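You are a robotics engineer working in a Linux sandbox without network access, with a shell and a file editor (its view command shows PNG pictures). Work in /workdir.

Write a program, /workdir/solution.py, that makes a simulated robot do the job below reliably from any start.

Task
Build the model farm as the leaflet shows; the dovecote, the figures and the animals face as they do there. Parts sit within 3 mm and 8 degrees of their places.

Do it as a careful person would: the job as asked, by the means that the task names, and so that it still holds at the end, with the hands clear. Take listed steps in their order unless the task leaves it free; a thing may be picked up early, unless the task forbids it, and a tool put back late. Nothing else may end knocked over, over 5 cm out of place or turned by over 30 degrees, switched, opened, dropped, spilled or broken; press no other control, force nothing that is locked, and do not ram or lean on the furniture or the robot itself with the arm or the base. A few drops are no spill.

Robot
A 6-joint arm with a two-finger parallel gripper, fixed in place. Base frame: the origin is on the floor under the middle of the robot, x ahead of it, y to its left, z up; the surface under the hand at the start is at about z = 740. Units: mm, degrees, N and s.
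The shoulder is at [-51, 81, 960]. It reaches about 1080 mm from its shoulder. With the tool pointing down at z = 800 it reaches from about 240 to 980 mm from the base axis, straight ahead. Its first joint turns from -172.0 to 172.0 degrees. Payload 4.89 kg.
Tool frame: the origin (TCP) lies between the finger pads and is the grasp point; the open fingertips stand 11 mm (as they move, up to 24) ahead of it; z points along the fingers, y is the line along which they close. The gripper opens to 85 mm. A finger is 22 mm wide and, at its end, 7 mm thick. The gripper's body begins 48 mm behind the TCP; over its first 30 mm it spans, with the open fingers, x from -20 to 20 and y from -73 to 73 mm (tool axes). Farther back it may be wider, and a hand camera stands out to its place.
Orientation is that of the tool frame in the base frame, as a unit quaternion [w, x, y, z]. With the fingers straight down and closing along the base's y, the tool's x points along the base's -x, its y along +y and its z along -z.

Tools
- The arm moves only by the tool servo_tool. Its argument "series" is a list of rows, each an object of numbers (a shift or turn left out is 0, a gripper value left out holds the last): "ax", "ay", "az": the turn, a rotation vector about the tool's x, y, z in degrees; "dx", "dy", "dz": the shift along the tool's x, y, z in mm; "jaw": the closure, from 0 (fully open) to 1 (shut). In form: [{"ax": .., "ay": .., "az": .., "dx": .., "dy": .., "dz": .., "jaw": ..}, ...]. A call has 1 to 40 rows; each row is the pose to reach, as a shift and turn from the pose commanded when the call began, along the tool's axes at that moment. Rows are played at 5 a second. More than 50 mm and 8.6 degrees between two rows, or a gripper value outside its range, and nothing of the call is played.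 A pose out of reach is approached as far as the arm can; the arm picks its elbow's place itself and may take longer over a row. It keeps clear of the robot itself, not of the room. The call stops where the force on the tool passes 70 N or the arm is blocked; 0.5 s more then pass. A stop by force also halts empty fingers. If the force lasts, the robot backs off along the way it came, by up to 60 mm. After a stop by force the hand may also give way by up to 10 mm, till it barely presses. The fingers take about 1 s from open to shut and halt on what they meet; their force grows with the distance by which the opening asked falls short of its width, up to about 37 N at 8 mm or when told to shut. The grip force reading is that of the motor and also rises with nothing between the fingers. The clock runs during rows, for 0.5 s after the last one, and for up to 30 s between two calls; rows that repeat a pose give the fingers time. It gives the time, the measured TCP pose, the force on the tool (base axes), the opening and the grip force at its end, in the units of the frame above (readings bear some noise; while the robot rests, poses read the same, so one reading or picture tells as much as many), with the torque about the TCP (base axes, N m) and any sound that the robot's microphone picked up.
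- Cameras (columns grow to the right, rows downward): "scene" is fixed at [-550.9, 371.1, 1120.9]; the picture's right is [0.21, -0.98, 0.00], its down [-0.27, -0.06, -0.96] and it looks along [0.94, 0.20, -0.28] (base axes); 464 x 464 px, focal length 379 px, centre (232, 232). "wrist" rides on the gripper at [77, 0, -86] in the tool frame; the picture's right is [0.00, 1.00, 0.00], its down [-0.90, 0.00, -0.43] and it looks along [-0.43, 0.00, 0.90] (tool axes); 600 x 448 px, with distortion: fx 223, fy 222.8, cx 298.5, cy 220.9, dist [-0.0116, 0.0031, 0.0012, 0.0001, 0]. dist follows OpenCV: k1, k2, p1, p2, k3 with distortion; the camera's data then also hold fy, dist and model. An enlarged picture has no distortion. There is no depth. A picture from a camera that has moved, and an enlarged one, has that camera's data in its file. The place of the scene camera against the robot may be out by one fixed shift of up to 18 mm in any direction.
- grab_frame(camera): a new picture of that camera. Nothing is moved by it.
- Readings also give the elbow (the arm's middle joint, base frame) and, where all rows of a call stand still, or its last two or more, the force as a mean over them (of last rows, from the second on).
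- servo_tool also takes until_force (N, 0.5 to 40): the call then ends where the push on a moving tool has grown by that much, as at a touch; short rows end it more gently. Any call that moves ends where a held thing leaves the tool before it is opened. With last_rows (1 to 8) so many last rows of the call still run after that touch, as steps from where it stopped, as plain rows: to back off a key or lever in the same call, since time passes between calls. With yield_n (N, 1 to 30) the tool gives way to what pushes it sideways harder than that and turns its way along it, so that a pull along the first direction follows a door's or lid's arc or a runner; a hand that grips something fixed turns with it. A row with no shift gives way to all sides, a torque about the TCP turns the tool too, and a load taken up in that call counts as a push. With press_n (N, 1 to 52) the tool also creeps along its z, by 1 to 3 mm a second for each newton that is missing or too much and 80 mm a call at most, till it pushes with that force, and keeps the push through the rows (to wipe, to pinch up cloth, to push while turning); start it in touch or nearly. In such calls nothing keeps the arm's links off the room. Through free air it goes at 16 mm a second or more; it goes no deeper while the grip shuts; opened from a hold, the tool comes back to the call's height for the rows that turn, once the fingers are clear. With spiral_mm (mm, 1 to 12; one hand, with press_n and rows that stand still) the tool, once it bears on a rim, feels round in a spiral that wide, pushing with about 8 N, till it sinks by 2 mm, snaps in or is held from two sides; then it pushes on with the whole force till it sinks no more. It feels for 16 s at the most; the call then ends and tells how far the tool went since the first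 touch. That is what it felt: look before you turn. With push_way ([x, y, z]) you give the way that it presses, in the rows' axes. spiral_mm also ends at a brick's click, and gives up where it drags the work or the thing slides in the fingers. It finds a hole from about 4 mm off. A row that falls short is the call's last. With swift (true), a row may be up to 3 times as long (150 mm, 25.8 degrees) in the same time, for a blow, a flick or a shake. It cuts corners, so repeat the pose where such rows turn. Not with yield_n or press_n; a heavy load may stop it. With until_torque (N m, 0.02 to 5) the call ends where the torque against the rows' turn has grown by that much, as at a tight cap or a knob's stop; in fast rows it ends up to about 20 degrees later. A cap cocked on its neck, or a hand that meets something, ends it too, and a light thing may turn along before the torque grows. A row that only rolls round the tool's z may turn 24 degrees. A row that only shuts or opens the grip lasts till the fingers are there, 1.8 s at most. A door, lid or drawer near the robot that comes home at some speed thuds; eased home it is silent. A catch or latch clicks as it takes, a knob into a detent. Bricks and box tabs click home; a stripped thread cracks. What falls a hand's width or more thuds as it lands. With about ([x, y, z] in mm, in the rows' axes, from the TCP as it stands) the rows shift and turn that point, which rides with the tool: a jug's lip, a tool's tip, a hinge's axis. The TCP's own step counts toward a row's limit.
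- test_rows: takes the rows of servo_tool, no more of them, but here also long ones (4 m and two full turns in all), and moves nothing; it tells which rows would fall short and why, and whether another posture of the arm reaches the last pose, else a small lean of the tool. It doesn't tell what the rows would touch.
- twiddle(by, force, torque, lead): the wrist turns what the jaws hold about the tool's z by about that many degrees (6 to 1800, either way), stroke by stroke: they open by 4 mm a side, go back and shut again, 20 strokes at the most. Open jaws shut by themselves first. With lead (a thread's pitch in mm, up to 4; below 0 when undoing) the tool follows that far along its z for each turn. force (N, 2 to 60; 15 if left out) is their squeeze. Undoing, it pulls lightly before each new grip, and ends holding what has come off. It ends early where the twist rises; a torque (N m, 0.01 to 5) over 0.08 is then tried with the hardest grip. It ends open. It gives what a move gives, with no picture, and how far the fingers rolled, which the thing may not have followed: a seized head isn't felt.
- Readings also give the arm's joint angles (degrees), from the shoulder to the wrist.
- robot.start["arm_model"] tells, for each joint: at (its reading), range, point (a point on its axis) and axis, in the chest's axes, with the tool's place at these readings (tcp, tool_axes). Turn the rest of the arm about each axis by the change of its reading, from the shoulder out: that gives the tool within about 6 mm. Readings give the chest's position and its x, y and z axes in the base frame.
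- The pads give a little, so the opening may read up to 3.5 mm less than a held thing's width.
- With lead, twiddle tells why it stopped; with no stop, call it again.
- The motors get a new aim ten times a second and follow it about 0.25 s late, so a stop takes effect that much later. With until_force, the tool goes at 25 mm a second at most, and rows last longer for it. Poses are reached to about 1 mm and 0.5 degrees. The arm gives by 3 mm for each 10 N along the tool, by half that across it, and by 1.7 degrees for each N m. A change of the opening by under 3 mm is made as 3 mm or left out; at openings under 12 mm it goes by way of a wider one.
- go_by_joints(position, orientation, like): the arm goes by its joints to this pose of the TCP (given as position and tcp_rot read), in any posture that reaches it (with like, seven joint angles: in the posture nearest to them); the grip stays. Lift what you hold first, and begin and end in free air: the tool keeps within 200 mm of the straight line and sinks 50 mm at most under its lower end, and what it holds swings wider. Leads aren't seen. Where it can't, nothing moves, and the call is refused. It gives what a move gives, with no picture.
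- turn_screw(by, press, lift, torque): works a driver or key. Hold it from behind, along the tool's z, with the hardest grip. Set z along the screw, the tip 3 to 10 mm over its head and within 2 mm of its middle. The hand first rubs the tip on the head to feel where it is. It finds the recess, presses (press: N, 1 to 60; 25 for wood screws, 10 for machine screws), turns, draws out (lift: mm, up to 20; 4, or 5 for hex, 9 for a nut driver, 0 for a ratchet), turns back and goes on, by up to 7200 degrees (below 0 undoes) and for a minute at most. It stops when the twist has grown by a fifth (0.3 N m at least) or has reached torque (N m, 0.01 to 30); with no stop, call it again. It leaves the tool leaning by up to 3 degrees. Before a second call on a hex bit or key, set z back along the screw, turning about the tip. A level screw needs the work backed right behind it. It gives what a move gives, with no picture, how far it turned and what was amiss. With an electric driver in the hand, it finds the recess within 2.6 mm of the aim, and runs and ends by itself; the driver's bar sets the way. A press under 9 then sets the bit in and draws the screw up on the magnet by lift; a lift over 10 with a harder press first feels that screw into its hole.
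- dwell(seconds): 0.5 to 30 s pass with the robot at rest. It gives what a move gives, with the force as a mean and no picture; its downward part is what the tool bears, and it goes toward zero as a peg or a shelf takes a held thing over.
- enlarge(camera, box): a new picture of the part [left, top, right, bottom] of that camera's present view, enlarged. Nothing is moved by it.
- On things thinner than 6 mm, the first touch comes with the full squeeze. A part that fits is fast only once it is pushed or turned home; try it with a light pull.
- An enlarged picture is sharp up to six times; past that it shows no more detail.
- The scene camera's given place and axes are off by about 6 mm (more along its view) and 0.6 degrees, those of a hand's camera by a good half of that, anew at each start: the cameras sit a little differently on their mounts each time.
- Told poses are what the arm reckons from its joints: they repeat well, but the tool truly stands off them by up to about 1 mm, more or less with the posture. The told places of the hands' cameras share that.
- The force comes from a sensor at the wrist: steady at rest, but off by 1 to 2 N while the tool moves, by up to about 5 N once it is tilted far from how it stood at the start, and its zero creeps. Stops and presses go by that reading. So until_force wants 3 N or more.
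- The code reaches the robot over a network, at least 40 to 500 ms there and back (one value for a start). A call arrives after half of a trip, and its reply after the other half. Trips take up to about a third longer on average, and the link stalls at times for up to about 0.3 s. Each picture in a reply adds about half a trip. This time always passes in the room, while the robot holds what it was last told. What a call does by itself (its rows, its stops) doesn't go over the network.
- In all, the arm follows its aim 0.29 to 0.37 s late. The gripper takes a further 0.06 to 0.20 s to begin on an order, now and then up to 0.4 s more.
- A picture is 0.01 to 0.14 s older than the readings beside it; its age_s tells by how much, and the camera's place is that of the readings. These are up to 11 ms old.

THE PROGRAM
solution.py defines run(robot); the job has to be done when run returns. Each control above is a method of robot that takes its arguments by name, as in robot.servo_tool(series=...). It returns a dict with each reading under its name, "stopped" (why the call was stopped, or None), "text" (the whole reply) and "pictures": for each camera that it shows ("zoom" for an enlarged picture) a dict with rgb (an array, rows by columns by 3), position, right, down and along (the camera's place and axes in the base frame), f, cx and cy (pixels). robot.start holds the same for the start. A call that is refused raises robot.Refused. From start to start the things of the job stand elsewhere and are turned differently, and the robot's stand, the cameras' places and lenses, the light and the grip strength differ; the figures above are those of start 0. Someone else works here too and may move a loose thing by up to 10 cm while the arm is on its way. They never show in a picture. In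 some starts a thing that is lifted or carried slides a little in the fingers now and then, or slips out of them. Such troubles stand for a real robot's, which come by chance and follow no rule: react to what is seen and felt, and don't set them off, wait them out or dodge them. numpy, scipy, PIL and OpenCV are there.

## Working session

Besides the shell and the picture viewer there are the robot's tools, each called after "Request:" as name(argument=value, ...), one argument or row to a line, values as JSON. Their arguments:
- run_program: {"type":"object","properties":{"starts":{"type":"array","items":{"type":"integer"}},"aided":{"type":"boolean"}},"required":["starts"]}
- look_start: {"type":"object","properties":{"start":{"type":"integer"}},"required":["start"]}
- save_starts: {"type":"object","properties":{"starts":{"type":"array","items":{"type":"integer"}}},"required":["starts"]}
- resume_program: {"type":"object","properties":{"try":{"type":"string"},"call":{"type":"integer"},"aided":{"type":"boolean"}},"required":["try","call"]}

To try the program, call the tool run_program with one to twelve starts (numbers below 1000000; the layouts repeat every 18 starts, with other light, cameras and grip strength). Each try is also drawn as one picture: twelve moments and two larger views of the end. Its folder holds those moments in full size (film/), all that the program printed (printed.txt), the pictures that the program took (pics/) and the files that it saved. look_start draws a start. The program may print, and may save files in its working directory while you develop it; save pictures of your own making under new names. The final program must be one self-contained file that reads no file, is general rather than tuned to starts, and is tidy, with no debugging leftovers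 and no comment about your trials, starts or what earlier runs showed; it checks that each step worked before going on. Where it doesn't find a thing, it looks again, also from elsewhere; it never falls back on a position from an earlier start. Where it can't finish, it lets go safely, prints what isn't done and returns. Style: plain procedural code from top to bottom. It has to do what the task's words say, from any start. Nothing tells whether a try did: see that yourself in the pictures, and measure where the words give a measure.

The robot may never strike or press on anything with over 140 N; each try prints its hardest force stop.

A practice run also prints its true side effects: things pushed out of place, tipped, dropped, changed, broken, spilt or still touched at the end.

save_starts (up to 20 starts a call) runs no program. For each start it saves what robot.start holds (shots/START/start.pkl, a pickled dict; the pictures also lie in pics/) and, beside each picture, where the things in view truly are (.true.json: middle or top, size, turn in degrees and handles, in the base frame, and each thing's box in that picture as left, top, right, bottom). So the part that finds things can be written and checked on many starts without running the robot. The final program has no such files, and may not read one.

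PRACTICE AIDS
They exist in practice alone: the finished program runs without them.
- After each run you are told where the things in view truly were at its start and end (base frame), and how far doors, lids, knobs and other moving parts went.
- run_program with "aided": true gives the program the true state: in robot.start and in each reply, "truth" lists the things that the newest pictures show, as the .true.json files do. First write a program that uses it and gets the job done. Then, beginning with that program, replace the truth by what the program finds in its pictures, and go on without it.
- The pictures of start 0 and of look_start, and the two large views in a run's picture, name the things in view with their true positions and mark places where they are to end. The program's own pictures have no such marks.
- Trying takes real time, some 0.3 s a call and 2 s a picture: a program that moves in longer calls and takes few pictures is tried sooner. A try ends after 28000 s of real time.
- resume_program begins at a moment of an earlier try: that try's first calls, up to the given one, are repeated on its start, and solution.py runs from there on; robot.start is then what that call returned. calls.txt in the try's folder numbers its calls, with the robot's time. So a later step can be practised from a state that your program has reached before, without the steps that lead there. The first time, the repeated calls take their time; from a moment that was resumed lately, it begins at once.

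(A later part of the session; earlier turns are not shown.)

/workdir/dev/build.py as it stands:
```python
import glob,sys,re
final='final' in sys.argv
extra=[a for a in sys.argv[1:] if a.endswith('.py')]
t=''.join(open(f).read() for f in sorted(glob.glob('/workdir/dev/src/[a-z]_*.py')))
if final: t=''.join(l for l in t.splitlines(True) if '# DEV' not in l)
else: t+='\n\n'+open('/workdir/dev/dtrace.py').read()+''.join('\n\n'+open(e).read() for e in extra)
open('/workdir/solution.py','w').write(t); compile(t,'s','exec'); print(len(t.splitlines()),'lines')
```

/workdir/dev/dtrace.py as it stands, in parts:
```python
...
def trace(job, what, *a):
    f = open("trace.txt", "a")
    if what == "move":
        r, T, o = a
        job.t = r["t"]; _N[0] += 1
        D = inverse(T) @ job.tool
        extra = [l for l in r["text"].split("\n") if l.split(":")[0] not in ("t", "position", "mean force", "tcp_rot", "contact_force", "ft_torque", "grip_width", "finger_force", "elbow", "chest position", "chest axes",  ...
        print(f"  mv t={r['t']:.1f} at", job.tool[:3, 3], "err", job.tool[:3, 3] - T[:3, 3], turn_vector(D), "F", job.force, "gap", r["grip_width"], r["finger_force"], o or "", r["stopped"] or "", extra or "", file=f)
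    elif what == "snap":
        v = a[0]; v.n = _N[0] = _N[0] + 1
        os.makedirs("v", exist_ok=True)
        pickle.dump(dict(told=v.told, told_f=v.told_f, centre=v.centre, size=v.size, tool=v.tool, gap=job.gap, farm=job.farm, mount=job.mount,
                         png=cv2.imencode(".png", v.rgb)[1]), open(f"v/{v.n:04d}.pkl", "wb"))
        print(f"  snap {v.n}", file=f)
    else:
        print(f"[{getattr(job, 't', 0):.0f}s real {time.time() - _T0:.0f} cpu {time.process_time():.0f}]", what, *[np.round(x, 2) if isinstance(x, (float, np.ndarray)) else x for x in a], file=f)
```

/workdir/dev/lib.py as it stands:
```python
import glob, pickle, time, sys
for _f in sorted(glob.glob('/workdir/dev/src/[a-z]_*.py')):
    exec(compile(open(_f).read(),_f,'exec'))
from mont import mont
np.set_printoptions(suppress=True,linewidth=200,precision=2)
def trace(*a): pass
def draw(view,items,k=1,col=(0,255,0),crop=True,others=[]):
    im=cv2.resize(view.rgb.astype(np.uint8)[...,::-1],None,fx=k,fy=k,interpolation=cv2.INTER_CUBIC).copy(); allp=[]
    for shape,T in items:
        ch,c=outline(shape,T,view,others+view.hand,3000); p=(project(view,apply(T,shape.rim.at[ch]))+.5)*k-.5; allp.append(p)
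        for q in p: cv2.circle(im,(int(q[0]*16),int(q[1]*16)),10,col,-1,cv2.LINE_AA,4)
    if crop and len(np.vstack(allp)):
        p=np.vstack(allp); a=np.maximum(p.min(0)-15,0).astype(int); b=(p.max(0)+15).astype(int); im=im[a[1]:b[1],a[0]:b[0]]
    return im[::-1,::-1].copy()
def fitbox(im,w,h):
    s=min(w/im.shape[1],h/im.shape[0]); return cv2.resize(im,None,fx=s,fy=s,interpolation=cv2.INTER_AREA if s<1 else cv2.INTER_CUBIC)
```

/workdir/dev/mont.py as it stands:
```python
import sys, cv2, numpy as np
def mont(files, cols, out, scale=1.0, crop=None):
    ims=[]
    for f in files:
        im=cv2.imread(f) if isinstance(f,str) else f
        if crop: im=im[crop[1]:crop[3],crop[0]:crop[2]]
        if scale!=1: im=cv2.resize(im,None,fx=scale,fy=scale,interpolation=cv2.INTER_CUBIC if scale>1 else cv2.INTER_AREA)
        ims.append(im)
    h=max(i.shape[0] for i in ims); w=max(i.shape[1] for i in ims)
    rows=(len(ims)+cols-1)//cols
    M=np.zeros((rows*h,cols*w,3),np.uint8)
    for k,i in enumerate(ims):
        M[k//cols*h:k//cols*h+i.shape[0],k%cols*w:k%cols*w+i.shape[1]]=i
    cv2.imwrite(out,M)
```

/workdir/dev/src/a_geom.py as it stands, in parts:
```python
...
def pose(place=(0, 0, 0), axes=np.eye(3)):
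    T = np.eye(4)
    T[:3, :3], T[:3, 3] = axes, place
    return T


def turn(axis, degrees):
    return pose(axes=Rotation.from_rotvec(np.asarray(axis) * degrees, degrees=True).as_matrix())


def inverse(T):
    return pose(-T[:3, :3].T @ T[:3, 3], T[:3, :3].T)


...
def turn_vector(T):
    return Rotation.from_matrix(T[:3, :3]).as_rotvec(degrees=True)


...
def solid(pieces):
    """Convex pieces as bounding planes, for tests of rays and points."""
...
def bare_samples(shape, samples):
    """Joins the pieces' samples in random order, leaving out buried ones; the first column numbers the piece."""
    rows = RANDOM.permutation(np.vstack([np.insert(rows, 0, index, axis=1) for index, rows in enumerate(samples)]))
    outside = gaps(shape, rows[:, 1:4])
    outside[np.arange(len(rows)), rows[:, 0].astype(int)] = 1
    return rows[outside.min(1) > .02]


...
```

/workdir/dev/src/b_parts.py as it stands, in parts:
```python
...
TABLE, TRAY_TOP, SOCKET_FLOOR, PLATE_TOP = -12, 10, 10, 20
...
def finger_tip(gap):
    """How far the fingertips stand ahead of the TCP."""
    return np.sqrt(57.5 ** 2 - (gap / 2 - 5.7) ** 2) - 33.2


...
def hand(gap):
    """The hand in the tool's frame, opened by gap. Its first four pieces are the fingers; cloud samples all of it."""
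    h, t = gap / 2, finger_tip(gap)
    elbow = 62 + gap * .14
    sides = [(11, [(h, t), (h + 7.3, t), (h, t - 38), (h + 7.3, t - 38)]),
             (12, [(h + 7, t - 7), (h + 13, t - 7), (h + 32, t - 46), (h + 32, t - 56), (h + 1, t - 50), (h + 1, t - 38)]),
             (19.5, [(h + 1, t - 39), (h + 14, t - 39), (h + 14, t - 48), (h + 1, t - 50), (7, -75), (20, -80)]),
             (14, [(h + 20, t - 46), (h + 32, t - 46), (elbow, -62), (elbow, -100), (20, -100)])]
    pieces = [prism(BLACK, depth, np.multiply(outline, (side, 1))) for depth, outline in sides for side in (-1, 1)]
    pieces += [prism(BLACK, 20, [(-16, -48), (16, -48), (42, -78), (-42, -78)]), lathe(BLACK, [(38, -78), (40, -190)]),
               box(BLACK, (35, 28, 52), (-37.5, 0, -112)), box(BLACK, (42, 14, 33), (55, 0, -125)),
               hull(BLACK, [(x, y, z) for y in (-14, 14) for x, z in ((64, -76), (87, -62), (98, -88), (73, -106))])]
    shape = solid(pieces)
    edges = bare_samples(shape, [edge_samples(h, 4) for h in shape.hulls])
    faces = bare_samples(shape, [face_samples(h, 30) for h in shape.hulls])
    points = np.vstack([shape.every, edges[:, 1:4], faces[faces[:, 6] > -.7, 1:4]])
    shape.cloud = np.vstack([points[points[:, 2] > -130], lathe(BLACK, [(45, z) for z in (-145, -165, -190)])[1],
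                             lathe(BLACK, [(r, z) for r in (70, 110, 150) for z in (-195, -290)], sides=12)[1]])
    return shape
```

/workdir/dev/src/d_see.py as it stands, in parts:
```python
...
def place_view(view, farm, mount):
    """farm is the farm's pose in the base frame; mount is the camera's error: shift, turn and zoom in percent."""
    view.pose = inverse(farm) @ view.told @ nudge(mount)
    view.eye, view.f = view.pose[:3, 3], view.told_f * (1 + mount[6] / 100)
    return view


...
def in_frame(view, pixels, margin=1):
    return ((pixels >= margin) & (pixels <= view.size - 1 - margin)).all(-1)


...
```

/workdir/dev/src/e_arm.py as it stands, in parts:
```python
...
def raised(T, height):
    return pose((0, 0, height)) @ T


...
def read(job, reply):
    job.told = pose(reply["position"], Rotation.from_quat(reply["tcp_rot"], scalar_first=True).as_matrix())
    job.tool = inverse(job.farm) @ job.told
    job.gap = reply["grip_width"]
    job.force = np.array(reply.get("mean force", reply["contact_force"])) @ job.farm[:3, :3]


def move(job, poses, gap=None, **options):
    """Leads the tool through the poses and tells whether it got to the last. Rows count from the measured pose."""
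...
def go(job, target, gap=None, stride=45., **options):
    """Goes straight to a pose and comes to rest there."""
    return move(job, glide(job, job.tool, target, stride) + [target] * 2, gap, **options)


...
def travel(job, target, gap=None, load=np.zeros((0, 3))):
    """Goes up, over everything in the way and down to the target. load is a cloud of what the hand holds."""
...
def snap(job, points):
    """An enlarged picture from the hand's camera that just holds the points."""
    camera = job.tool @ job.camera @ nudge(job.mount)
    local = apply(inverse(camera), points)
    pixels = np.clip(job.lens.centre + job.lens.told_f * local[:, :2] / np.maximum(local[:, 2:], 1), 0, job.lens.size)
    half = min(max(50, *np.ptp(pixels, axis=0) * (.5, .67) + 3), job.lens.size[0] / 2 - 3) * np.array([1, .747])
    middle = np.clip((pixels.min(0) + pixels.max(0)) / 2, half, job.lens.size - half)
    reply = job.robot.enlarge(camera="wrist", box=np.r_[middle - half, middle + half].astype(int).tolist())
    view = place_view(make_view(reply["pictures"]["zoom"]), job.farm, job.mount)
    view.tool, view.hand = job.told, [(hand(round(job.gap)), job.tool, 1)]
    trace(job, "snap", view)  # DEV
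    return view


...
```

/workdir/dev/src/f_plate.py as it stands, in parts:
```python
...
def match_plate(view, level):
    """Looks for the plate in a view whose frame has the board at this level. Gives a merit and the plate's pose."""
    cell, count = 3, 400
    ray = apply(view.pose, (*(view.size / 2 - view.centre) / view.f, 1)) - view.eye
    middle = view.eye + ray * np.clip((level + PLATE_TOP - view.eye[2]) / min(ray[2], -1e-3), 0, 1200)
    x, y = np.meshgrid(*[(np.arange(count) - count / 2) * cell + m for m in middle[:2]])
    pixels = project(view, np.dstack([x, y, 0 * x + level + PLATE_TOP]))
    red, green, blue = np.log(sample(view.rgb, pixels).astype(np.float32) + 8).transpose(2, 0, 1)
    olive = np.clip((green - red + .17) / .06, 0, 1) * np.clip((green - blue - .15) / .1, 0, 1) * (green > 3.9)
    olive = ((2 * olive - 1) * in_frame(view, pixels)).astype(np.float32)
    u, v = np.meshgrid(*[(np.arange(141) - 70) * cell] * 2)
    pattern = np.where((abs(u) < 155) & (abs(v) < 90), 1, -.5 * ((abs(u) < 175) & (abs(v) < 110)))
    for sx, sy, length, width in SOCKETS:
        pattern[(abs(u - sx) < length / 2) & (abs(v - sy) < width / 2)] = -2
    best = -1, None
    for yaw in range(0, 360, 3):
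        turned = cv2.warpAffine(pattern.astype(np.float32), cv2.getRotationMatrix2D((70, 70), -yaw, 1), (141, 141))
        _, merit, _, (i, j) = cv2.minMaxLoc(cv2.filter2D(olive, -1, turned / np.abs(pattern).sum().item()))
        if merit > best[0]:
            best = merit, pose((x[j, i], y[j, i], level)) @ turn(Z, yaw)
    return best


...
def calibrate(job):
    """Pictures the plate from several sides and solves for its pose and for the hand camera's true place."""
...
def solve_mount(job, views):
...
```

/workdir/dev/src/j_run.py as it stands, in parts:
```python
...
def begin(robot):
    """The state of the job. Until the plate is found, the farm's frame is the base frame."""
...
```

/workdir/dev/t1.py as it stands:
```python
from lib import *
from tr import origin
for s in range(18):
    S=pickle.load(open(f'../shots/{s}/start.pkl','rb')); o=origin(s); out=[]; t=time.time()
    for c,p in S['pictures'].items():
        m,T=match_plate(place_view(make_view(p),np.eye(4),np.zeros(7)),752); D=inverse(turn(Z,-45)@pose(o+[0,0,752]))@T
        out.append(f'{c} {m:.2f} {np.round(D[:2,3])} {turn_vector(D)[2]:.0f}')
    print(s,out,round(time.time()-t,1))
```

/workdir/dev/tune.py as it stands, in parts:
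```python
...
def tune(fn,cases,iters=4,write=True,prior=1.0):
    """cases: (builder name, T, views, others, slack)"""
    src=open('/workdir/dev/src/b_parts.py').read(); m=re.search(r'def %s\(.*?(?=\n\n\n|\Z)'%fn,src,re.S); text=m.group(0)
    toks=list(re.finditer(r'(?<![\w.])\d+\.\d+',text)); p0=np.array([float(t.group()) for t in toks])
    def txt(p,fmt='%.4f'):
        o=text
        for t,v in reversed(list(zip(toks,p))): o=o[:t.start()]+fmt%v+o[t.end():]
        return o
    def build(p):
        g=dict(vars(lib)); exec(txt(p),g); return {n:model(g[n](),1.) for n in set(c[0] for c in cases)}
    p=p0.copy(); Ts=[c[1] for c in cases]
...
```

Request:
run_program(
  starts=[1,9],
)

```text
start 1: the program crashed; ended at 51 s after 25 calls; force stops 0; side effects: none; picture: runs/009_start1/film.png
truly, at the start (base frame, mm): long barn wall middle [459.0, 721.0, 789.0], turned -45.0 degrees; short barn wall middle [378.0, 803.0, 789.0], turned -45.0 degrees; short barn wall middle [274.0, 738.0, 789.0], turned -27.0 degrees; barn post middle [375.0, 707.0, 788.0], turned -45.0 degrees; barn post middle [410.0, 672.0, 788.0], turned -45.0 degrees; clay donkey middle [451.0, 631.0, 780.0], turned -45.0 degrees; barn beam middle [420.0, 352.0, 758.0], turned -48.0 degrees; barn roof middle [330.0, 572.0, 779.0], turned 68.0 degrees; dovecote foot middle [799.0, 361.0, 782.0], turned -45.0 degrees; dovecote loft middle [677.0, 230.0, 777.0], turned 132.0 degrees; dovecote roof middle [656.0, 126.0, 775.0], turned -2.0 degrees; brass finial middle [503.0, 340.0, 773.0], turned -53.0 degrees; model cypress middle [919.0, 262.0, 807.0], turned -45.0 degrees; model cypress middle [870.0, 212.0, 807.0], turned -45.0 degrees; model well middle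 [856.0, 304.0, 768.0], turned -45.0 degrees; well canopy middle [726.0, 34.0, 763.0], turned -25.0 degrees
truly, at the end (base frame, mm): long barn wall middle [459.0, 721.0, 789.0], turned -45.0 degrees; short barn wall middle [378.0, 803.0, 789.0], turned -45.0 degrees; short barn wall middle [274.0, 738.0, 789.0], turned -27.0 degrees; barn post middle [375.0, 707.0, 788.0], turned -45.0 degrees; barn post middle [410.0, 672.0, 788.0], turned -45.0 degrees; clay donkey middle [451.0, 631.0, 780.0], turned -45.0 degrees; barn beam middle [420.0, 352.0, 758.0], turned -48.0 degrees; barn roof middle [330.0, 572.0, 779.0], turned 68.0 degrees; dovecote foot middle [799.0, 361.0, 782.0], turned -45.0 degrees; dovecote loft middle [677.0, 230.0, 777.0], turned 132.0 degrees; dovecote roof middle [656.0, 126.0, 775.0], turned -2.0 degrees; brass finial middle [503.0, 340.0, 773.0], turned -53.0 degrees; model cypress middle [919.0, 262.0, 807.0], turned -45.0 degrees; model cypress middle [870.0, 212.0, 807.0], turned -45.0 degrees; model well middle [856.0, 304.0, 768.0], turned -45.0 degrees; well canopy middle [726.0, 34.0, 763.0], turned -25.0 degrees
cal False [0. 0. 0. 0. 0. 0. 0.]
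Traceback (most recent call last):
  File "solution.py", line 818, in run
    job.views += look(job, np.array(tile), (140, 95, 20), azimuth, 33, 380)
                 ~~~~^^^^^^^^^^^^^^^^^^^^^^^^^^^^^^^^^^^^^^^^^^^^^^^^^^^^^^
  File "solution.py", line 668, in look
    tool = viewpoint(job, middle, azimuth, slant, distance, side)
  File "solution.py", line 662, in viewpoint
    clear = headroom(job.wide[-1:], tools, hand(85).cloud[::3])[0] > 40
                     ^^^^^^^^
AttributeError: 'types.SimpleNamespace' object has no attribute 'wide'

start 9: the program ran to its end; ended at 104 s after 63 calls; force stops 0; side effects: none; picture: runs/009_start9/film.png
truly, at the start (base frame, mm): long barn wall middle [354.0, 686.0, 789.0], turned -45.0 degrees; short barn wall middle [118.0, 725.0, 759.0], turned -131.0 degrees; short barn wall middle [192.0, 799.0, 746.0], turned 145.0 degrees; barn post middle [269.0, 672.0, 788.0], turned -45.0 degrees; barn post middle [304.0, 636.0, 788.0], turned -45.0 degrees; clay donkey middle [345.0, 596.0, 780.0], turned -45.0 degrees; barn beam middle [320.0, 286.0, 746.0], turned 133.0 degrees; barn roof middle [232.0, 557.0, 779.0], turned -78.0 degrees; dovecote foot middle [693.0, 325.0, 782.0], turned -45.0 degrees; dovecote loft middle [527.0, 187.0, 777.0], turned -45.0 degrees; dovecote roof middle [564.0, 104.0, 775.0], turned 18.0 degrees; brass finial middle [618.0, 320.0, 773.0], turned -25.0 degrees; model cypress middle [813.0, 226.0, 807.0], turned -45.0 degrees; model cypress middle [764.0, 177.0, 807.0], turned -45.0 degrees; model well middle [750.0, 269.0, 768.0], turned -45.0 degrees; well canopy middle [794.0, 98.0, 763.0], turned 78.0 degrees
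truly, at the end (base frame, mm): long barn wall middle [354.0, 686.0, 789.0], turned -45.0 degrees; short barn wall middle [118.0, 725.0, 759.0], turned -131.0 degrees; short barn wall middle [192.0, 799.0, 746.0], turned 145.0 degrees; barn post middle [269.0, 672.0, 788.0], turned -45.0 degrees; barn post middle [304.0, 636.0, 788.0], turned -45.0 degrees; clay donkey middle [345.0, 596.0, 780.0], turned -45.0 degrees; barn beam middle [320.0, 286.0, 746.0], turned 133.0 degrees; barn roof middle [232.0, 557.0, 779.0], turned -78.0 degrees; dovecote foot middle [693.0, 325.0, 782.0], turned -45.0 degrees; dovecote loft middle [527.0, 187.0, 777.0], turned -45.0 degrees; dovecote roof middle [564.0, 104.0, 775.0], turned 18.0 degrees; brass finial middle [618.0, 320.0, 773.0], turned -25.0 degrees; model cypress middle [813.0, 226.0, 807.0], turned -45.0 degrees; model cypress middle [764.0, 177.0, 807.0], turned -45.0 degrees; model well middle [750.0, 269.0, 768.0], turned -45.0 degrees; well canopy middle [794.0, 98.0, 763.0], turned 78.0 degrees
cal False [ 0.    0.   -0.    0.   -0.    0.   -1.47]
```

```bash
cd /workdir/runs; grep -v "  mv\|snap" 009_start1/trace.txt; grep -v "snap" 009_start9/trace.txt | cut -c1-220 | head -30; tail -2 009_start9/trace.txt; cd ../dev; cat >> lib.py <<'E'
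def loadv(run,n,farm=None,mount=None):
    d=pickle.load(open(f'/workdir/runs/{run}/v/{n:04d}.pkl','rb')) if isinstance(n,int) else pickle.load(open(n,'rb'))
    v=SimpleNamespace(**d); v.rgb=cv2.imdecode(v.png,1); del v.png
    farm=v.farm if farm is None else farm; place_view(v,farm,v.mount if mount is None else mount)
    v.hand=[(hand(round(v.gap)),inverse(farm)@v.tool,1)]; return v
def allv(run,**k): return [loadv(run,f,**k) for f in sorted(glob.glob(f'/workdir/runs/{run}/v/*.pkl'))]
E
python - <<'E'
from lib import *
a=allv('009_start1'); b=allv('009_start9')
mont([v.rgb[...,::-1] for v in a[:3]+b[:6]],3,'m2.png',.8)
E
```

```text
[7s real 7 cpu 3] plate 0.27 [0.06939729303121567, 0.08272401988506317]
[11s real 10 cpu 3] plate 0.27 [0.06939729303121567, 0.08272401988506317]
[18s real 15 cpu 4] plate 0.06 [0.06939729303121567, 0.08272401988506317]
[23s real 19 cpu 5] plate 0.06 [0.06939729303121567, 0.08272401988506317]
[29s real 23 cpu 6] plate 0.21 [0.06939729303121567, 0.08272401988506317]
[35s real 28 cpu 6] plate 0.06 [0.06939729303121567, 0.08272401988506317]
[44s real 34 cpu 7] plate 0.06 [0.06939729303121567, 0.08272401988506317]
[50s real 39 cpu 8] plate 0.06 [0.06939729303121567, 0.08272401988506317]
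  mv t=3.3 at [ 524.1  199.  1102.1] err [ 0.1 -0.2  0.1] [0. 0. 0.] F [-0.63  0.01  0.55] gap 85.1 0.1   ["joints allow a turn about the tool's z of: [160.0, -180.0]"]
  mv t=5.8 at [ 491.8  433.2 1101.3] err [-0.39 -0.15 -0.7 ] [ 0.   -0.11 -0.23] F [-0.04  0.54  0.38] gap 85.1 0.1   ["joints allow a turn about the tool's z of: [140.0, -200.0]"]
[6s real 6 cpu 3] plate 0.85 [0.325435608625412, 0.6991622447967529]
  mv t=9.8 at [ -15.28 -115.49  198.2 ] err [-0.6   0.16  0.91] [-0.11  0.13  0.29] F [0.03 0.35 0.14] gap 85.1 0.1   ["joints allow a turn about the tool's z of: [90.0, -250.0]"]
  mv t=13.8 at [  4.59 -71.86 206.9 ] err [ 0.26  0.49 -0.3 ] [ 0.06  0.1  -0.01] F [-0.15  0.53  1.24] gap 85.1 0.0   ["joints allow a turn about the tool's z of: [180.0, -160.0]"]
  mv t=18.1 at [  14.78 -115.41  197.6 ] err [0.29 0.05 0.13] [-0.14 -0.12 -0.07] F [-0.26 -0.09  0.6 ] gap 85.1 0.1   ["joints allow a turn about the tool's z of: [290.0, -60.0]"]
  mv t=21.0 at [  4.88  26.57 218.2 ] err [-0.82 -0.16 -0.67] [-0.24 -0.1   0.34] F [ 0.24 -0.65  0.1 ] gap 85.1 0.0   ["joints allow a turn about the tool's z of: [320.0, -30.0]"]
  mv t=25.4 at [-40.17  70.48 224.6 ] err [ 0.73 -0.68  0.54] [ 0.03 -0.41 -0.46] F [0.11 0.32 0.64] gap 85.1 0.0   ["joints allow a turn about the tool's z of: [210.0, -130.0]"]
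[25s real 19 cpu 3] calibrated [-0.52 -0.74  7.99  0.11  0.   -0.06  0.    0.   -0.    0.   -0.    0.   -1.47] 112 0.06
  mv t=29.3 at [ 222.68 -213.66  255.93] err [-1.93 -1.15  1.82] [0.2  0.22 0.05] F [ 0.04 -0.21  0.58] gap 85.1 0.1   ["joints allow a turn about the tool's z of: [250.0, -90.0]"]
  mv t=32.0 at [225.46 -27.12 253.28] err [ 0.85  0.39 -0.83] [-0.25 -0.11  0.27] F [-0.14  0.96  0.99] gap 85.1 0.2   ["joints allow a turn about the tool's z of: [230.0, -110.0]"]
  mv t=35.1 at [-55.41 -27.84 253.66] err [-0.02 -0.33 -0.45] [ 0.4  -0.05  0.06] F [-0.43  0.21  0.59] gap 85.1 0.1   ["joints allow a turn about the tool's z of: [210.0, -140.0]"]
  mv t=37.9 at [ -55.28 -212.19  254.71] err [0.11 0.33 0.6 ] [-0.17  0.06 -0.33] F [-0.23 -0.18  0.74] gap 85.1 0.0   ["joints allow a turn about the tool's z of: [210.0, -130.0]"]
  mv t=41.0 at [-335.23 -212.55  253.99] err [ 0.16 -0.04 -0.12] [0.04 0.24 0.06] F [-0.88  0.53  0.89] gap 85.1 0.1   ["joints allow a turn about the tool's z of: [170.0, -170.0]"]
  mv t=43.7 at [-335.    -27.29  254.64] err [0.39 0.22 0.53] [-0.1  -0.15  0.11] F [-0.28  1.14  1.21] gap 85.1 0.1   ["joints allow a turn about the tool's z of: [180.0, -160.0]"]
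  mv t=46.8 at [-615.08  -27.8   253.62] err [ 0.31 -0.29 -0.49] [-0.06  0.19  0.14] F [-0.54  0.31  1.24] gap 85.1 0.2   ["joints allow a turn about the tool's z of: [160.0, -180.0]"]
  mv t=49.5 at [-614.96 -212.    253.46] err [ 0.43  0.51 -0.65] [-0.12 -0.19 -0.3 ] F [-0.01  0.18  0.33] gap 85.1 0.1   ["joints allow a turn about the tool's z of: [150.0, -190.0]"]
  mv t=53.5 at [-224.92 -214.84  255.  ] err [-0.48 -1.93  1.15] [ 0.26 -0.06  0.21] F [0.2  0.11 0.74] gap 85.1 0.1   ["joints allow a turn about the tool's z of: [130.0, -210.0]"]
  mv t=56.2 at [-224.9   -27.53  254.65] err [-0.46  0.38  0.8 ] [-0.05 -0.32  0.09] F [-0.13  0.85  0.92] gap 85.1 0.1   ["joints allow a turn about the tool's z of: [130.0, -210.0]"]
  mv t=59.3 at [ 55.61 -26.6  253.66] err [ 0.04  1.31 -0.18] [-0.2  -0.08 -0.1 ] F [0.25 0.28 0.9 ] gap 85.1 0.0   ["joints allow a turn about the tool's z of: [160.0, -180.0]"]
  mv t=62.1 at [  56.02 -212.64  253.71] err [ 0.45  0.27 -0.13] [-0.03  0.3  -0.19] F [ 0.04 -0.41  0.66] gap 85.1 0.1   ["joints allow a turn about the tool's z of: [180.0, -170.0]"]
  mv t=65.2 at [ 335.68 -214.25  255.04] err [ 0.12 -1.34  1.19] [ 0.15 -0.16 -0.02] F [0.35 0.22 1.05] gap 85.1 0.1   ["joints allow a turn about the tool's z of: [200.0, -140.0]"]
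  mv t=67.9 at [335.83 -26.94 253.19] err [ 0.27  0.97 -0.66] [-0.09 -0.08  0.  ] F [0.08 0.84 1.16] gap 85.1 0.1   ["joints allow a turn about the tool's z of: [190.0, -160.0]"]
  mv t=71.0 at [615.5  -29.26 253.71] err [-0.06 -1.35 -0.14] [-0.14  0.27 -0.07] F [0.18 0.29 1.22] gap 85.1 0.1   ["joints allow a turn about the tool's z of: [200.0, -140.0]"]
  mv t=73.8 at [ 614.42 -212.54  253.95] err [-1.14  0.37  0.11] [ 0.17 -0.19  0.21] F [-0.11 -0.07  0.49] gap 85.1 0.1   ["joints allow a turn about the tool's z of: [210.0, -130.0]"]
  mv t=78.3 at [361.14  53.88 236.14] err [0.46 0.14 0.03] [-0.14 -0.29 -0.03] F [-0.3  -0.47 -0.02] gap 85.1 0.0   ["joints allow a turn about the tool's z of: [280.0, -70.0]"]
  mv t=80.7 at [344.1  176.17 260.4 ] err [-0.61 -0.37 -0.4 ] [-0.05  0.54 -0.02] F [0.02 0.79 0.88] gap 85.1 0.0   ["joints allow a turn about the tool's z of: [290.0, -50.0]"]
  mv t=83.8 at [ 74.67 205.97 244.43] err [-0.22 -0.32  1.51] [ 0.21 -0.11 -0.3 ] F [-0.7  -0.33  0.12] gap 85.1 0.1   ["joints allow a turn about the tool's z of: [270.0, -70.0]"]
  mv t=86.3 at [ 80.34  53.8  236.42] err [-0.34  0.05  0.31] [-0.15 -0.3   0.13] F [-0.26 -0.87 -0.65] gap 85.1 0.1   ["joints allow a turn about the tool's z of: [250.0, -90.0]"]
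  mv t=89.5 at [-199.25   53.36  234.9 ] err [ 0.08 -0.39 -1.21] [0.1  0.1  0.09] F [-0.29 -0.36  0.08] gap 85.1 0.1   ["joints allow a turn about the tool's z of: [230.0, -110.0]"]
  snap 63
[103s real 82 cpu 5] end
```

View /workdir/dev/m2.png

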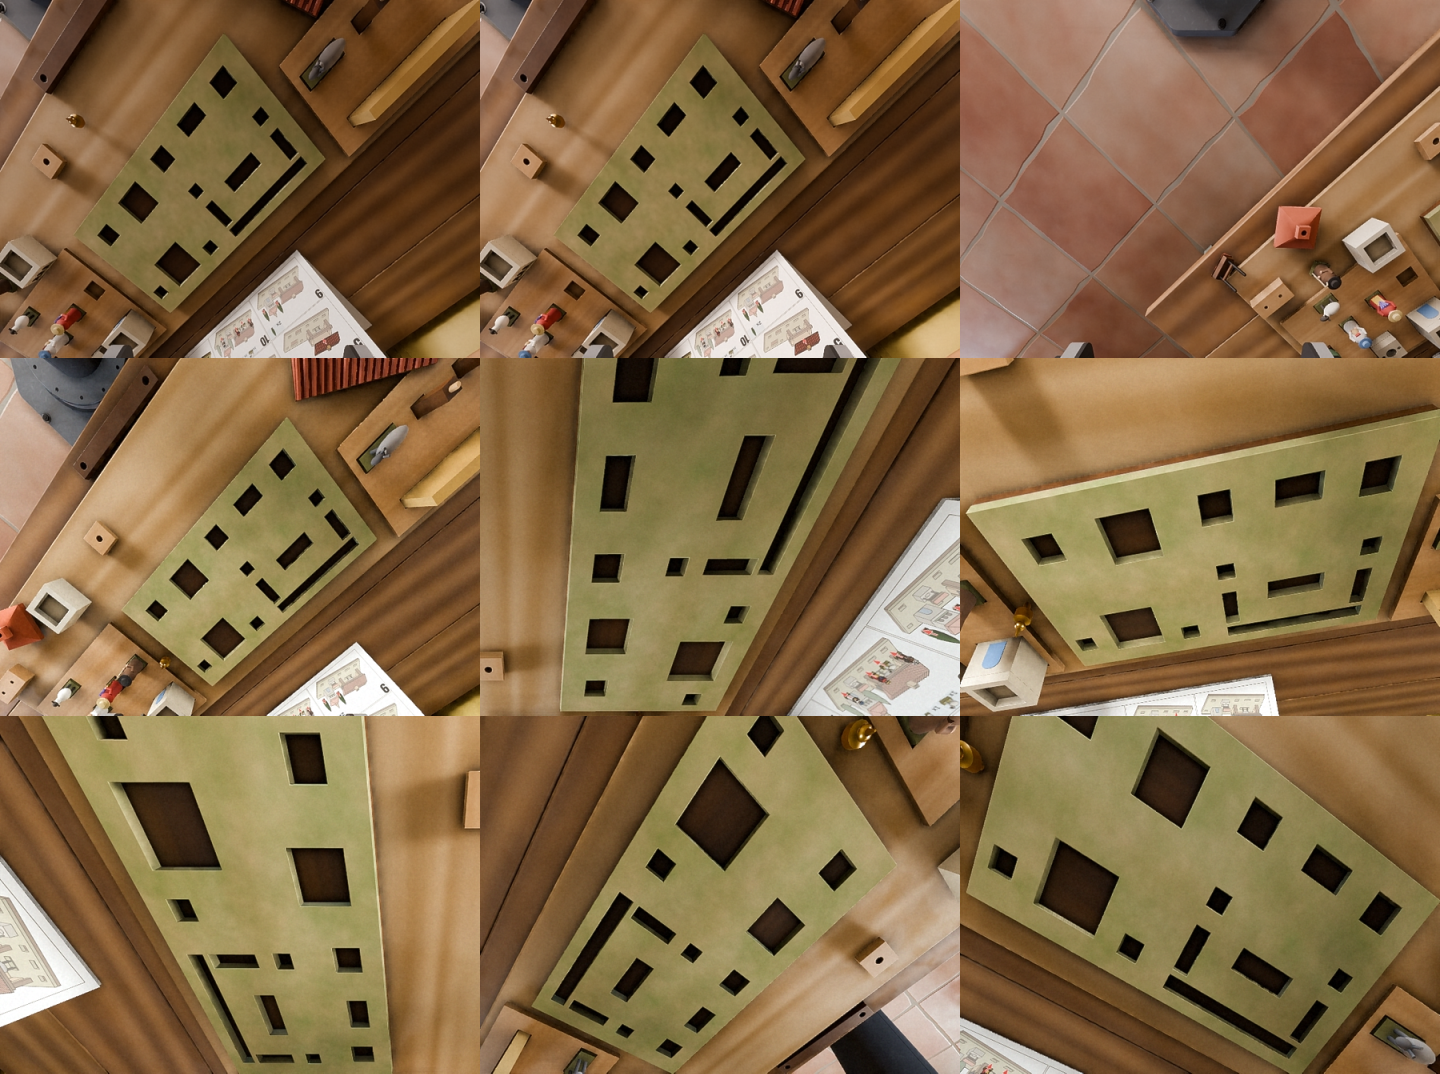

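```bash
cd /workdir/dev; python - <<'E'
s=open('src/f_plate.py').read()
a=s.index('    olive = np.clip((green - red'); b=s.index('    u, v = np.meshgrid')
s=s[:a]+'''    seen = in_frame(view, pixels).astype(np.float32)
    olive = green - red + .3 * np.clip(green - blue, 0, .5) - .3 * np.clip(4.2 - green, 0, 1)
    usual = cv2.blur(olive * seen, (151, 151)) / (cv2.blur(seen, (151, 151)) + 1e-3)
    olive = np.clip((olive - usual - .07) / .06, -1, 1) * seen
'''+s[b:]
open('src/f_plate.py','w').write(s)
s=open('src/b_parts.py').read()
s=s.replace('''    edges = bare_samples(shape''','''    shape.front = solid(pieces[:10])
    edges = bare_samples(shape''').replace("Its first four pieces are the fingers; cloud samples all of it.","cloud samples all of it; front is what its camera can see of it.")
open('src/b_parts.py','w').write(s)
for f in ('src/e_arm.py','lib.py'):
    s=open(f).read().replace("[(hand(round(job.gap)), job.tool, 1)]","[(hand(round(job.gap)).front, job.tool, 1)]").replace("hand(round(v.gap)),","hand(round(v.gap)).front,"); open(f,'w').write(s)
s=open('dtrace.py').read().replace('"joint angles")]','"joint angles", "joints allow a turn about the tool\'s z of")]'); open('dtrace.py','w').write(s)
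E
cat >> t1.py <<'E'
for r in ('009_start1','009_start9'):
    print([round(match_plate(place_view(v,np.eye(4),np.zeros(7)),752)[0],2) for v in allv(r)[:8]])
V=allv('009_start9'); job=SimpleNamespace(farm=V[1].farm,told=V[1].tool); V=[V[0]]+V[1:6]; V[0].hand=[]
import lib; lib.trace=lambda j,*a: print(a)
t=time.time(); print(solve_mount(job,V),time.time()-t)
C=[inverse(v.tool)@v.told for v in allv('009_start9')]; print(np.std([c[:3,3] for c in C],0),np.std([turn_vector(inverse(C[0])@c) for c in C],0))
E
python t1.py
```

```text
0 ['scene 0.48 [9. 7.] -0', 'wrist 0.71 [-0.  3.] -0'] 1.4
1 ['scene 0.62 [20. 16.] -0', 'wrist 0.37 [ 4. -9.] -0'] 1.4
2 ['scene 0.57 [24. 10.] -0', 'wrist 0.43 [  3. -12.] -0'] 1.4
3 ['scene 0.65 [18. 14.] -0', 'wrist 0.77 [-9. -0.] -0'] 1.4
4 ['scene 0.56 [-15.   1.] -0', 'wrist 0.40 [-3. -9.] -0'] 1.4
5 ['scene 0.49 [-8. -2.] -0', 'wrist 0.63 [1. 4.] -0'] 1.4
6 ['scene 0.55 [-3.  2.] -0', 'wrist 0.56 [-3.  2.] -0'] 1.4
7 ['scene 0.68 [-22.   3.] -0', 'wrist 0.70 [-2.  2.] -0'] 1.5
8 ['scene 0.54 [-23.  18.] -0', 'wrist 0.58 [-7. -4.] -0'] 1.5
9 ['scene 0.45 [-5. -9.] -0', 'wrist 0.71 [ 2. -1.] -0'] 1.3
10 ['scene 0.40 [-5. 15.] -0', 'wrist 0.82 [-1. -1.] -0'] 1.3
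11 ['scene 0.67 [-8. -2.] -0', 'wrist 0.61 [ -4. -10.] -0'] 1.4
12 ['scene 0.45 [8. 6.] -0', 'wrist 0.66 [-6. -1.] -0'] 1.4
13 ['scene 0.39 [ -1. -26.] -3', 'wrist 0.75 [ 0. -4.] -0'] 1.4
14 ['scene 0.56 [-36.  16.] -0', 'wrist 0.50 [-4.  5.] -0'] 1.4
15 ['scene 0.59 [-2. -1.] -0', 'wrist 0.54 [10. -5.] -0'] 1.4
16 ['scene 0.44 [-22.   4.] -0', 'wrist 0.63 [-6.  3.] -0'] 1.4
17 ['scene 0.42 [ 23. -38.] -0', 'wrist 0.72 [-2. -3.] -0'] 1.4
[0.82, 0.83, 0.12, 0.11, 0.72, 0.2, 0.12, 0.16]
[0.85, 0.64, 0.7, 0.64, 0.82, 0.75, 0.08, 0.08]
('calibrated', array([-0.55,  2.44,  0.16,  0.05, -0.12, -0.  ,  2.68, -0.42,  2.9 ,  0.07, -0.04, -0.1 , -0.35]), 753, np.float64(0.10007328094363288))
True 0.47679638862609863
[0.41 0.29 0.19] [0.07 0.05 0.05]
```

```bash
cd /workdir/dev; cat > x_fine.py <<'E'
def run(robot):
    job = begin(robot)
    print("cal", calibrate(job), job.mount)
    def dw(T):
        r = robot.dwell(seconds=.5); read(job, r); trace(job, "move", r, T, "dwell")
    for T in (pose((-70, -20, 120)) @ turn(Z, -90) @ turn(X, 180), pose((100, -20, 100)) @ turn(Z, 0) @ turn(X, 180)):
        trace(job, "travel"); travel(job, T, 20)
        for k in range(3): dw(T)
        trace(job, "correct")
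        for k in range(5): move(job, [T] * 3)
        dw(T)
        trace(job, "steps")
        for k in range(1, 5): move(job, [pose((.2 * k, -.1 * k, 0)) @ T @ turn(Z, .1 * k)] * 3)
        trace(job, "down 20")
        T = raised(T, -20); go(job, T, stride=4); dw(T); move(job, [T] * 3)
    T = pose((0, 0, PLATE_TOP + finger_tip(0) + 3)) @ turn(Z, 0) @ turn(X, 180)
    trace(job, "touch"); travel(job, raised(T, 20), 0); go(job, T, stride=4); go(job, T)
    go(job, raised(T, -7), stride=.35, until_force=3); dw(T); dw(T)
    go(job, T); go(job, T); go(job, raised(T, -5), stride=.5); dw(T); go(job, raised(T, 60))
E
python build.py x_fine.py
```

```text
833 lines
```

Request:
run_program(
  starts=[1],
)

```text
start 1: the program ran to its end; ended at 106 s after 58 calls; force stops 0; side effects: none; picture: runs/010_start1/film.png
truly, at the start (base frame, mm): long barn wall middle [459.0, 721.0, 789.0], turned -45.0 degrees; short barn wall middle [378.0, 803.0, 789.0], turned -45.0 degrees; short barn wall middle [274.0, 738.0, 789.0], turned -27.0 degrees; barn post middle [375.0, 707.0, 788.0], turned -45.0 degrees; barn post middle [410.0, 672.0, 788.0], turned -45.0 degrees; clay donkey middle [451.0, 631.0, 780.0], turned -45.0 degrees; barn beam middle [420.0, 352.0, 758.0], turned -48.0 degrees; barn roof middle [330.0, 572.0, 779.0], turned 68.0 degrees; dovecote foot middle [799.0, 361.0, 782.0], turned -45.0 degrees; dovecote loft middle [677.0, 230.0, 777.0], turned 132.0 degrees; dovecote roof middle [656.0, 126.0, 775.0], turned -2.0 degrees; brass finial middle [503.0, 340.0, 773.0], turned -53.0 degrees; model cypress middle [919.0, 262.0, 807.0], turned -45.0 degrees; model cypress middle [870.0, 212.0, 807.0], turned -45.0 degrees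; model well middle [856.0, 304.0, 768.0], turned -45.0 degrees; well canopy middle [726.0, 34.0, 763.0], turned -25.0 degrees
truly, at the end (base frame, mm): long barn wall middle [459.0, 721.0, 789.0], turned -45.0 degrees; short barn wall middle [378.0, 803.0, 789.0], turned -45.0 degrees; short barn wall middle [274.0, 738.0, 789.0], turned -27.0 degrees; barn post middle [375.0, 707.0, 788.0], turned -45.0 degrees; barn post middle [410.0, 672.0, 788.0], turned -45.0 degrees; clay donkey middle [451.0, 631.0, 780.0], turned -45.0 degrees; barn beam middle [420.0, 352.0, 758.0], turned -48.0 degrees; barn roof middle [330.0, 572.0, 779.0], turned 68.0 degrees; dovecote foot middle [799.0, 361.0, 782.0], turned -45.0 degrees; dovecote loft middle [677.0, 230.0, 777.0], turned 132.0 degrees; dovecote roof middle [656.0, 126.0, 775.0], turned -2.0 degrees; brass finial middle [503.0, 340.0, 773.0], turned -53.0 degrees; model cypress middle [919.0, 262.0, 807.0], turned -45.0 degrees; model cypress middle [870.0, 212.0, 807.0], turned -45.0 degrees; model well middle [856.0, 304.0, 768.0], turned -45.0 degrees; well canopy middle [726.0, 34.0, 763.0], turned -25.0 degrees
cal True [ 0.88  2.28 -2.58  0.06 -0.19  0.14  0.09]
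```

```bash
cd /workdir/runs; grep -v "snap" 010_start1/trace.txt | cut -c1-250 | tail -n +9
```

```text
[27s real 27 cpu 3] calibrated [ 3.65  1.25 -0.46 -0.08  0.03  0.01  0.88  2.28 -2.58  0.06 -0.19  0.14  0.09] 775 0.09
[27s real 27 cpu 3] travel
  mv t=29.9 at [-70.06 -20.47 120.49] err [-0.06 -0.47  0.49] [ 0.26  0.26 -0.16] F [ 0.01 -0.25 -0.25] gap 20.4 0.0   
  mv t=31.1 at [-70.06 -20.47 120.49] err [-0.06 -0.47  0.49] [ 0.26  0.26 -0.16] F [ 0.18  0.09 -0.03] gap 20.4 0.0 dwell  
  mv t=32.4 at [-70.06 -20.47 120.49] err [-0.06 -0.47  0.49] [ 0.26  0.26 -0.16] F [ 0.19  0.13 -0.06] gap 20.4 0.1 dwell  
  mv t=33.8 at [-70.06 -20.47 120.49] err [-0.06 -0.47  0.49] [ 0.26  0.26 -0.16] F [ 0.19  0.11 -0.04] gap 20.4 0.1 dwell  
[34s real 31 cpu 3] correct
  mv t=35.4 at [-69.85 -19.69 119.79] err [ 0.15  0.31 -0.21] [-0.14 -0.27  0.35] F [-0.47 -0.3   0.08] gap 20.4 0.0   
  mv t=37.0 at [-69.99 -19.55 119.89] err [ 0.01  0.45 -0.11] [ 0.09  0.07 -0.16] F [-0.75 -0.4   0.02] gap 20.4 0.1   
  mv t=38.5 at [-69.35 -20.18 119.79] err [ 0.65 -0.18 -0.21] [ 0.09  0.07 -0.16] F [-0.74 -0.11 -0.18] gap 20.4 0.0   
  mv t=40.2 at [-70.27 -20.4  120.49] err [-0.27 -0.4   0.49] [-0.14 -0.27  0.35] F [-0.57 -0.06 -0.18] gap 20.4 0.1   
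  mv t=41.8 at [-70.49 -20.32 119.59] err [-0.49 -0.32 -0.41] [ 0.09  0.07 -0.16] F [-0.45 -0.44 -0.43] gap 20.4 0.1   
  mv t=43.1 at [-70.41 -20.39 119.59] err [-0.41 -0.39 -0.41] [ 0.09  0.07 -0.16] F [-0.47 -0.43 -0.43] gap 20.4 0.1 dwell  
[43s real 38 cpu 3] steps
  mv t=44.8 at [-69.64 -19.76 119.59] err [ 0.16  0.34 -0.41] [ 0.09  0.07 -0.26] F [-0.27 -0.45 -0.03] gap 20.4 0.2   
  mv t=46.3 at [-69.43 -19.97 120.39] err [0.17 0.23 0.39] [-0.52  0.06  0.15] F [-0.09 -0.3  -0.02] gap 20.4 0.0   
  mv t=47.9 at [-69.64 -19.9  120.39] err [-0.24  0.4   0.39] [0.2  0.11 0.05] F [-0.3   0.   -0.23] gap 20.4 0.0   
  mv t=49.5 at [-69.07 -20.61 119.69] err [ 0.13 -0.21 -0.31] [ 0.2   0.11 -0.05] F [-0.01  0.18 -0.09] gap 20.4 0.1   
[50s real 42 cpu 3] down 20
  mv t=52.0 at [-69.91 -20.01  99.79] err [ 0.09 -0.01 -0.21] [-0.14 -0.27  0.35] F [-0.72 -0.08  0.04] gap 20.4 0.0   
  mv t=53.2 at [-69.84 -20.08  99.89] err [ 0.16 -0.08 -0.11] [-0.14 -0.27  0.35] F [-0.75 -0.16  0.09] gap 20.4 0.2 dwell  
  mv t=54.8 at [-69.91 -20.01  99.79] err [ 0.09 -0.01 -0.21] [ 0.09  0.07 -0.27] F [-0.35 -0.08  0.13] gap 20.4 0.0   
[55s real 45 cpu 3] travel
  mv t=58.6 at [ 99.37 -19.49  99.79] err [-0.63  0.51 -0.21] [0.12 0.14 0.04] F [-0.54 -0.34 -0.12] gap 20.4 0.0   
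  mv t=60.0 at [ 99.37 -19.49  99.89] err [-0.63  0.51 -0.11] [0.12 0.14 0.04] F [-0.91 -0.49  0.05] gap 20.4 0.0 dwell  
  mv t=61.3 at [ 99.37 -19.49  99.89] err [-0.63  0.51 -0.11] [0.12 0.14 0.04] F [-0.94 -0.52  0.09] gap 20.4 0.0 dwell  
  mv t=62.6 at [ 99.37 -19.49  99.89] err [-0.63  0.51 -0.11] [0.12 0.14 0.04] F [-0.95 -0.55  0.08] gap 20.4 0.1 dwell  
[63s real 51 cpu 3] correct
  mv t=64.2 at [ 99.94 -20.33  99.89] err [-0.06 -0.33 -0.11] [-0.16 -0.24  0.04] F [-0.42  0.05 -0.44] gap 20.4 0.1   
  mv t=65.8 at [ 99.87 -20.41  99.89] err [-0.13 -0.41 -0.11] [0.12 0.14 0.04] F [-0.59  0.14 -0.28] gap 20.4 0.1   
  mv t=67.4 at [100.86 -19.7   99.69] err [ 0.86  0.3  -0.31] [-0.16 -0.24  0.04] F [-0.58 -0.41 -0.25] gap 20.4 0.0   
  mv t=68.9 at [ 99.3  -19.42 101.09] err [-0.7   0.58  1.09] [0.12 0.14 0.04] F [-0.33 -0.79 -0.41] gap 20.4 0.0   
  mv t=70.5 at [100.01 -20.26  99.89] err [ 0.01 -0.26 -0.11] [0.12 0.14 0.04] F [-0.6  -0.5  -0.16] gap 20.4 0.0   
  mv t=71.9 at [100.01 -20.26  99.79] err [ 0.01 -0.26 -0.21] [0.12 0.14 0.04] F [-0.62 -0.52 -0.12] gap 20.4 0.1 dwell  
[72s real 57 cpu 3] steps
  mv t=73.5 at [100.01 -20.26  99.79] err [-0.19 -0.16 -0.21] [-0.16 -0.24 -0.06] F [-0.54 -0.37 -0.39] gap 20.4 0.1   
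  mv t=75.0 at [100.57 -19.84  99.69] err [ 0.17  0.36 -0.31] [ 0.12  0.14 -0.16] F [-0.53 -0.28 -0.36] gap 20.4 0.1   
  mv t=76.6 at [100.5  -21.32  99.49] err [-0.1  -1.02 -0.51] [ 0.12  0.14 -0.26] F [-0.52 -0.28 -0.3 ] gap 20.4 0.1   
  mv t=78.2 at [100.93 -19.77 100.69] err [0.13 0.63 0.69] [-0.16 -0.24  0.15] F [-0.5  -0.9  -0.33] gap 20.4 0.0   
[78s real 61 cpu 3] down 20
  mv t=80.8 at [100.16 -20.38  79.79] err [ 0.16 -0.38 -0.21] [0.12 0.14 0.04] F [-0.43 -0.74 -0.28] gap 20.4 0.1   
  mv t=82.2 at [100.16 -20.38  79.89] err [ 0.16 -0.38 -0.11] [0.12 0.14 0.04] F [-0.42 -0.8  -0.33] gap 20.4 0.1 dwell  
  mv t=83.8 at [ 99.53 -19.32  79.69] err [-0.47  0.68 -0.31] [-0.2  -0.35  0.04] F [-0.4  -0.67 -0.11] gap 20.4 0.1   
[84s real 65 cpu 3] touch
  mv t=85.8 at [ 0.33 -0.25 66.96] err [ 0.33 -0.25 -0.06] [0.12 0.14 0.04] F [-0.47 -0.16 -0.3 ] gap 0.0 30.6   
  mv t=88.2 at [ 0.55  0.13 47.46] err [0.55 0.13 0.44] [0.12 0.14 0.04] F [-0.04 -0.54 -0.41] gap 0.0 30.4   
  mv t=89.8 at [-0.37 -0.51 46.36] err [-0.37 -0.51 -0.66] [0.12 0.14 0.04] F [-0.08 -0.51 -0.33] gap 0.0 30.0   
  mv t=92.9 at [-0.93 -0.08 44.36] err [-0.93 -0.08  4.34] [-0.26 -0.2   0.15] F [-0.42 -0.57  0.3 ] gap 0.0 30.6 {'until_force': 3} stopped in row 11: the force on the tool changed by as much as was asked; the commanded pose now lies on the row's li
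  mv t=94.2 at [-1.   -0.01 44.36] err [-1.   -0.01 -2.66] [-0.2  -0.35  0.04] F [-0.47 -0.74  0.25] gap 0.0 30.8 dwell  
  mv t=95.5 at [-1.   -0.01 44.36] err [-1.   -0.01 -2.66] [-0.2  -0.35  0.04] F [-0.48 -0.75  0.26] gap 0.0 30.3 dwell  
  mv t=97.1 at [ 1.12  0.55 46.66] err [ 1.12  0.55 -0.36] [0.12 0.14 0.04] F [-0.23 -0.37 -0.31] gap 0.0 30.9   
  mv t=98.7 at [-0.51 -0.65 47.56] err [-0.51 -0.65  0.54] [0.12 0.14 0.04] F [-0.18 -0.44 -0.35] gap 0.0 30.7   
  mv t=102.5 at [-0.01 -0.15 44.16] err [-0.01 -0.15  2.14] [-0.16 -0.24 -0.43] F [-1.06 -1.2   4.91] gap 0.0 32.2   
  mv t=103.8 at [-0.01 -0.15 44.16] err [-0.01 -0.15 -2.86] [-0.16 -0.24 -0.43] F [-1.06 -1.22  4.91] gap 0.0 32.2 dwell  
  mv t=105.6 at [ -0.04   0.33 104.96] err [-0.04  0.33 -2.06] [0.12 0.14 0.19] F [-0.35 -0.81 -0.43] gap 0.0 30.7   
```

```bash
cd /workdir/dev; sed -n 20,24p ../runs/010_start1/calls.txt | cut -c1-300; cat > x_fine.py <<'E'
def run(robot):
    job = begin(robot)
    f = open("q.txt", "w")
    def step(**k):
        r = robot.servo_tool(series=[k] * 3); read(job, r)
        print(k, r["position"], r["tcp_rot"], Rotation.from_matrix(job.told[:3, :3] @ turn(X, 180)[:3, :3].T).as_euler("xyz", degrees=True), r["joint angles"], file=f)
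    T = raised(job.tool, 60); go(job, T)
    for key, d in (("dx", .2), ("dy", .2), ("dz", .2), ("az", .12), ("ax", .12), ("ay", .12)):
        for k in range(11): step(**{key: d})
        for k in range(4): step(**{key: -d})
    go(job, job.tool @ turn(Z, 45) @ turn(Y, 25))
    for key, d in (("dx", .2), ("az", .12), ("ay", .12)):
        for k in range(10): step(**{key: d})
E
python build.py x_fine.py
```

```text
20 38.5 s servo_tool
21 40.2 s servo_tool
22 41.8 s servo_tool
23 43.1 s dwell
24 44.8 s servo_tool
827 lines
```

Request:
run_program(
  starts=[3],
)

```text
start 3: the program ran to its end; ended at 155 s after 122 calls; force stops 0; side effects: none; picture: runs/011_start3/film.png
truly, at the start (base frame, mm): long barn wall middle [318.0, 721.0, 789.0], turned -45.0 degrees; short barn wall middle [237.0, 803.0, 789.0], turned -45.0 degrees; short barn wall middle [141.0, 742.0, 789.0], turned 25.0 degrees; barn post middle [233.0, 707.0, 788.0], turned -45.0 degrees; barn post middle [269.0, 672.0, 788.0], turned -45.0 degrees; clay donkey middle [245.0, 534.0, 780.0], turned 55.0 degrees; barn beam middle [241.0, 360.0, 749.0], turned 133.0 degrees; barn roof middle [82.0, 635.0, 779.0], turned -17.0 degrees; dovecote foot middle [658.0, 361.0, 782.0], turned -45.0 degrees; dovecote loft middle [491.0, 223.0, 777.0], turned -45.0 degrees; dovecote roof middle [548.0, 159.0, 775.0], turned -45.0 degrees; brass finial middle [286.0, 445.0, 773.0], turned 47.0 degrees; model cypress middle [778.0, 262.0, 807.0], turned -45.0 degrees; model cypress middle [728.0, 212.0, 807.0], turned -45.0 degrees; model well middle [714.0, 304.0, 768.0], turned -45.0 degrees; well canopy middle [639.0, 66.0, 768.0], turned -141.0 degrees
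truly, at the end (base frame, mm): long barn wall middle [318.0, 721.0, 789.0], turned -45.0 degrees; short barn wall middle [237.0, 803.0, 789.0], turned -45.0 degrees; short barn wall middle [141.0, 742.0, 789.0], turned 25.0 degrees; barn post middle [233.0, 707.0, 788.0], turned -45.0 degrees; barn post middle [269.0, 672.0, 788.0], turned -45.0 degrees; clay donkey middle [245.0, 534.0, 780.0], turned 55.0 degrees; barn beam middle [241.0, 360.0, 749.0], turned 133.0 degrees; barn roof middle [82.0, 635.0, 779.0], turned -17.0 degrees; dovecote foot middle [658.0, 361.0, 782.0], turned -45.0 degrees; dovecote loft middle [491.0, 223.0, 777.0], turned -45.0 degrees; dovecote roof middle [548.0, 159.0, 775.0], turned -45.0 degrees; brass finial middle [286.0, 445.0, 773.0], turned 47.0 degrees; model cypress middle [778.0, 262.0, 807.0], turned -45.0 degrees; model cypress middle [728.0, 212.0, 807.0], turned -45.0 degrees; model well middle [714.0, 304.0, 768.0], turned -45.0 degrees; well canopy middle [639.0, 66.0, 768.0], turned -141.0 degrees
```

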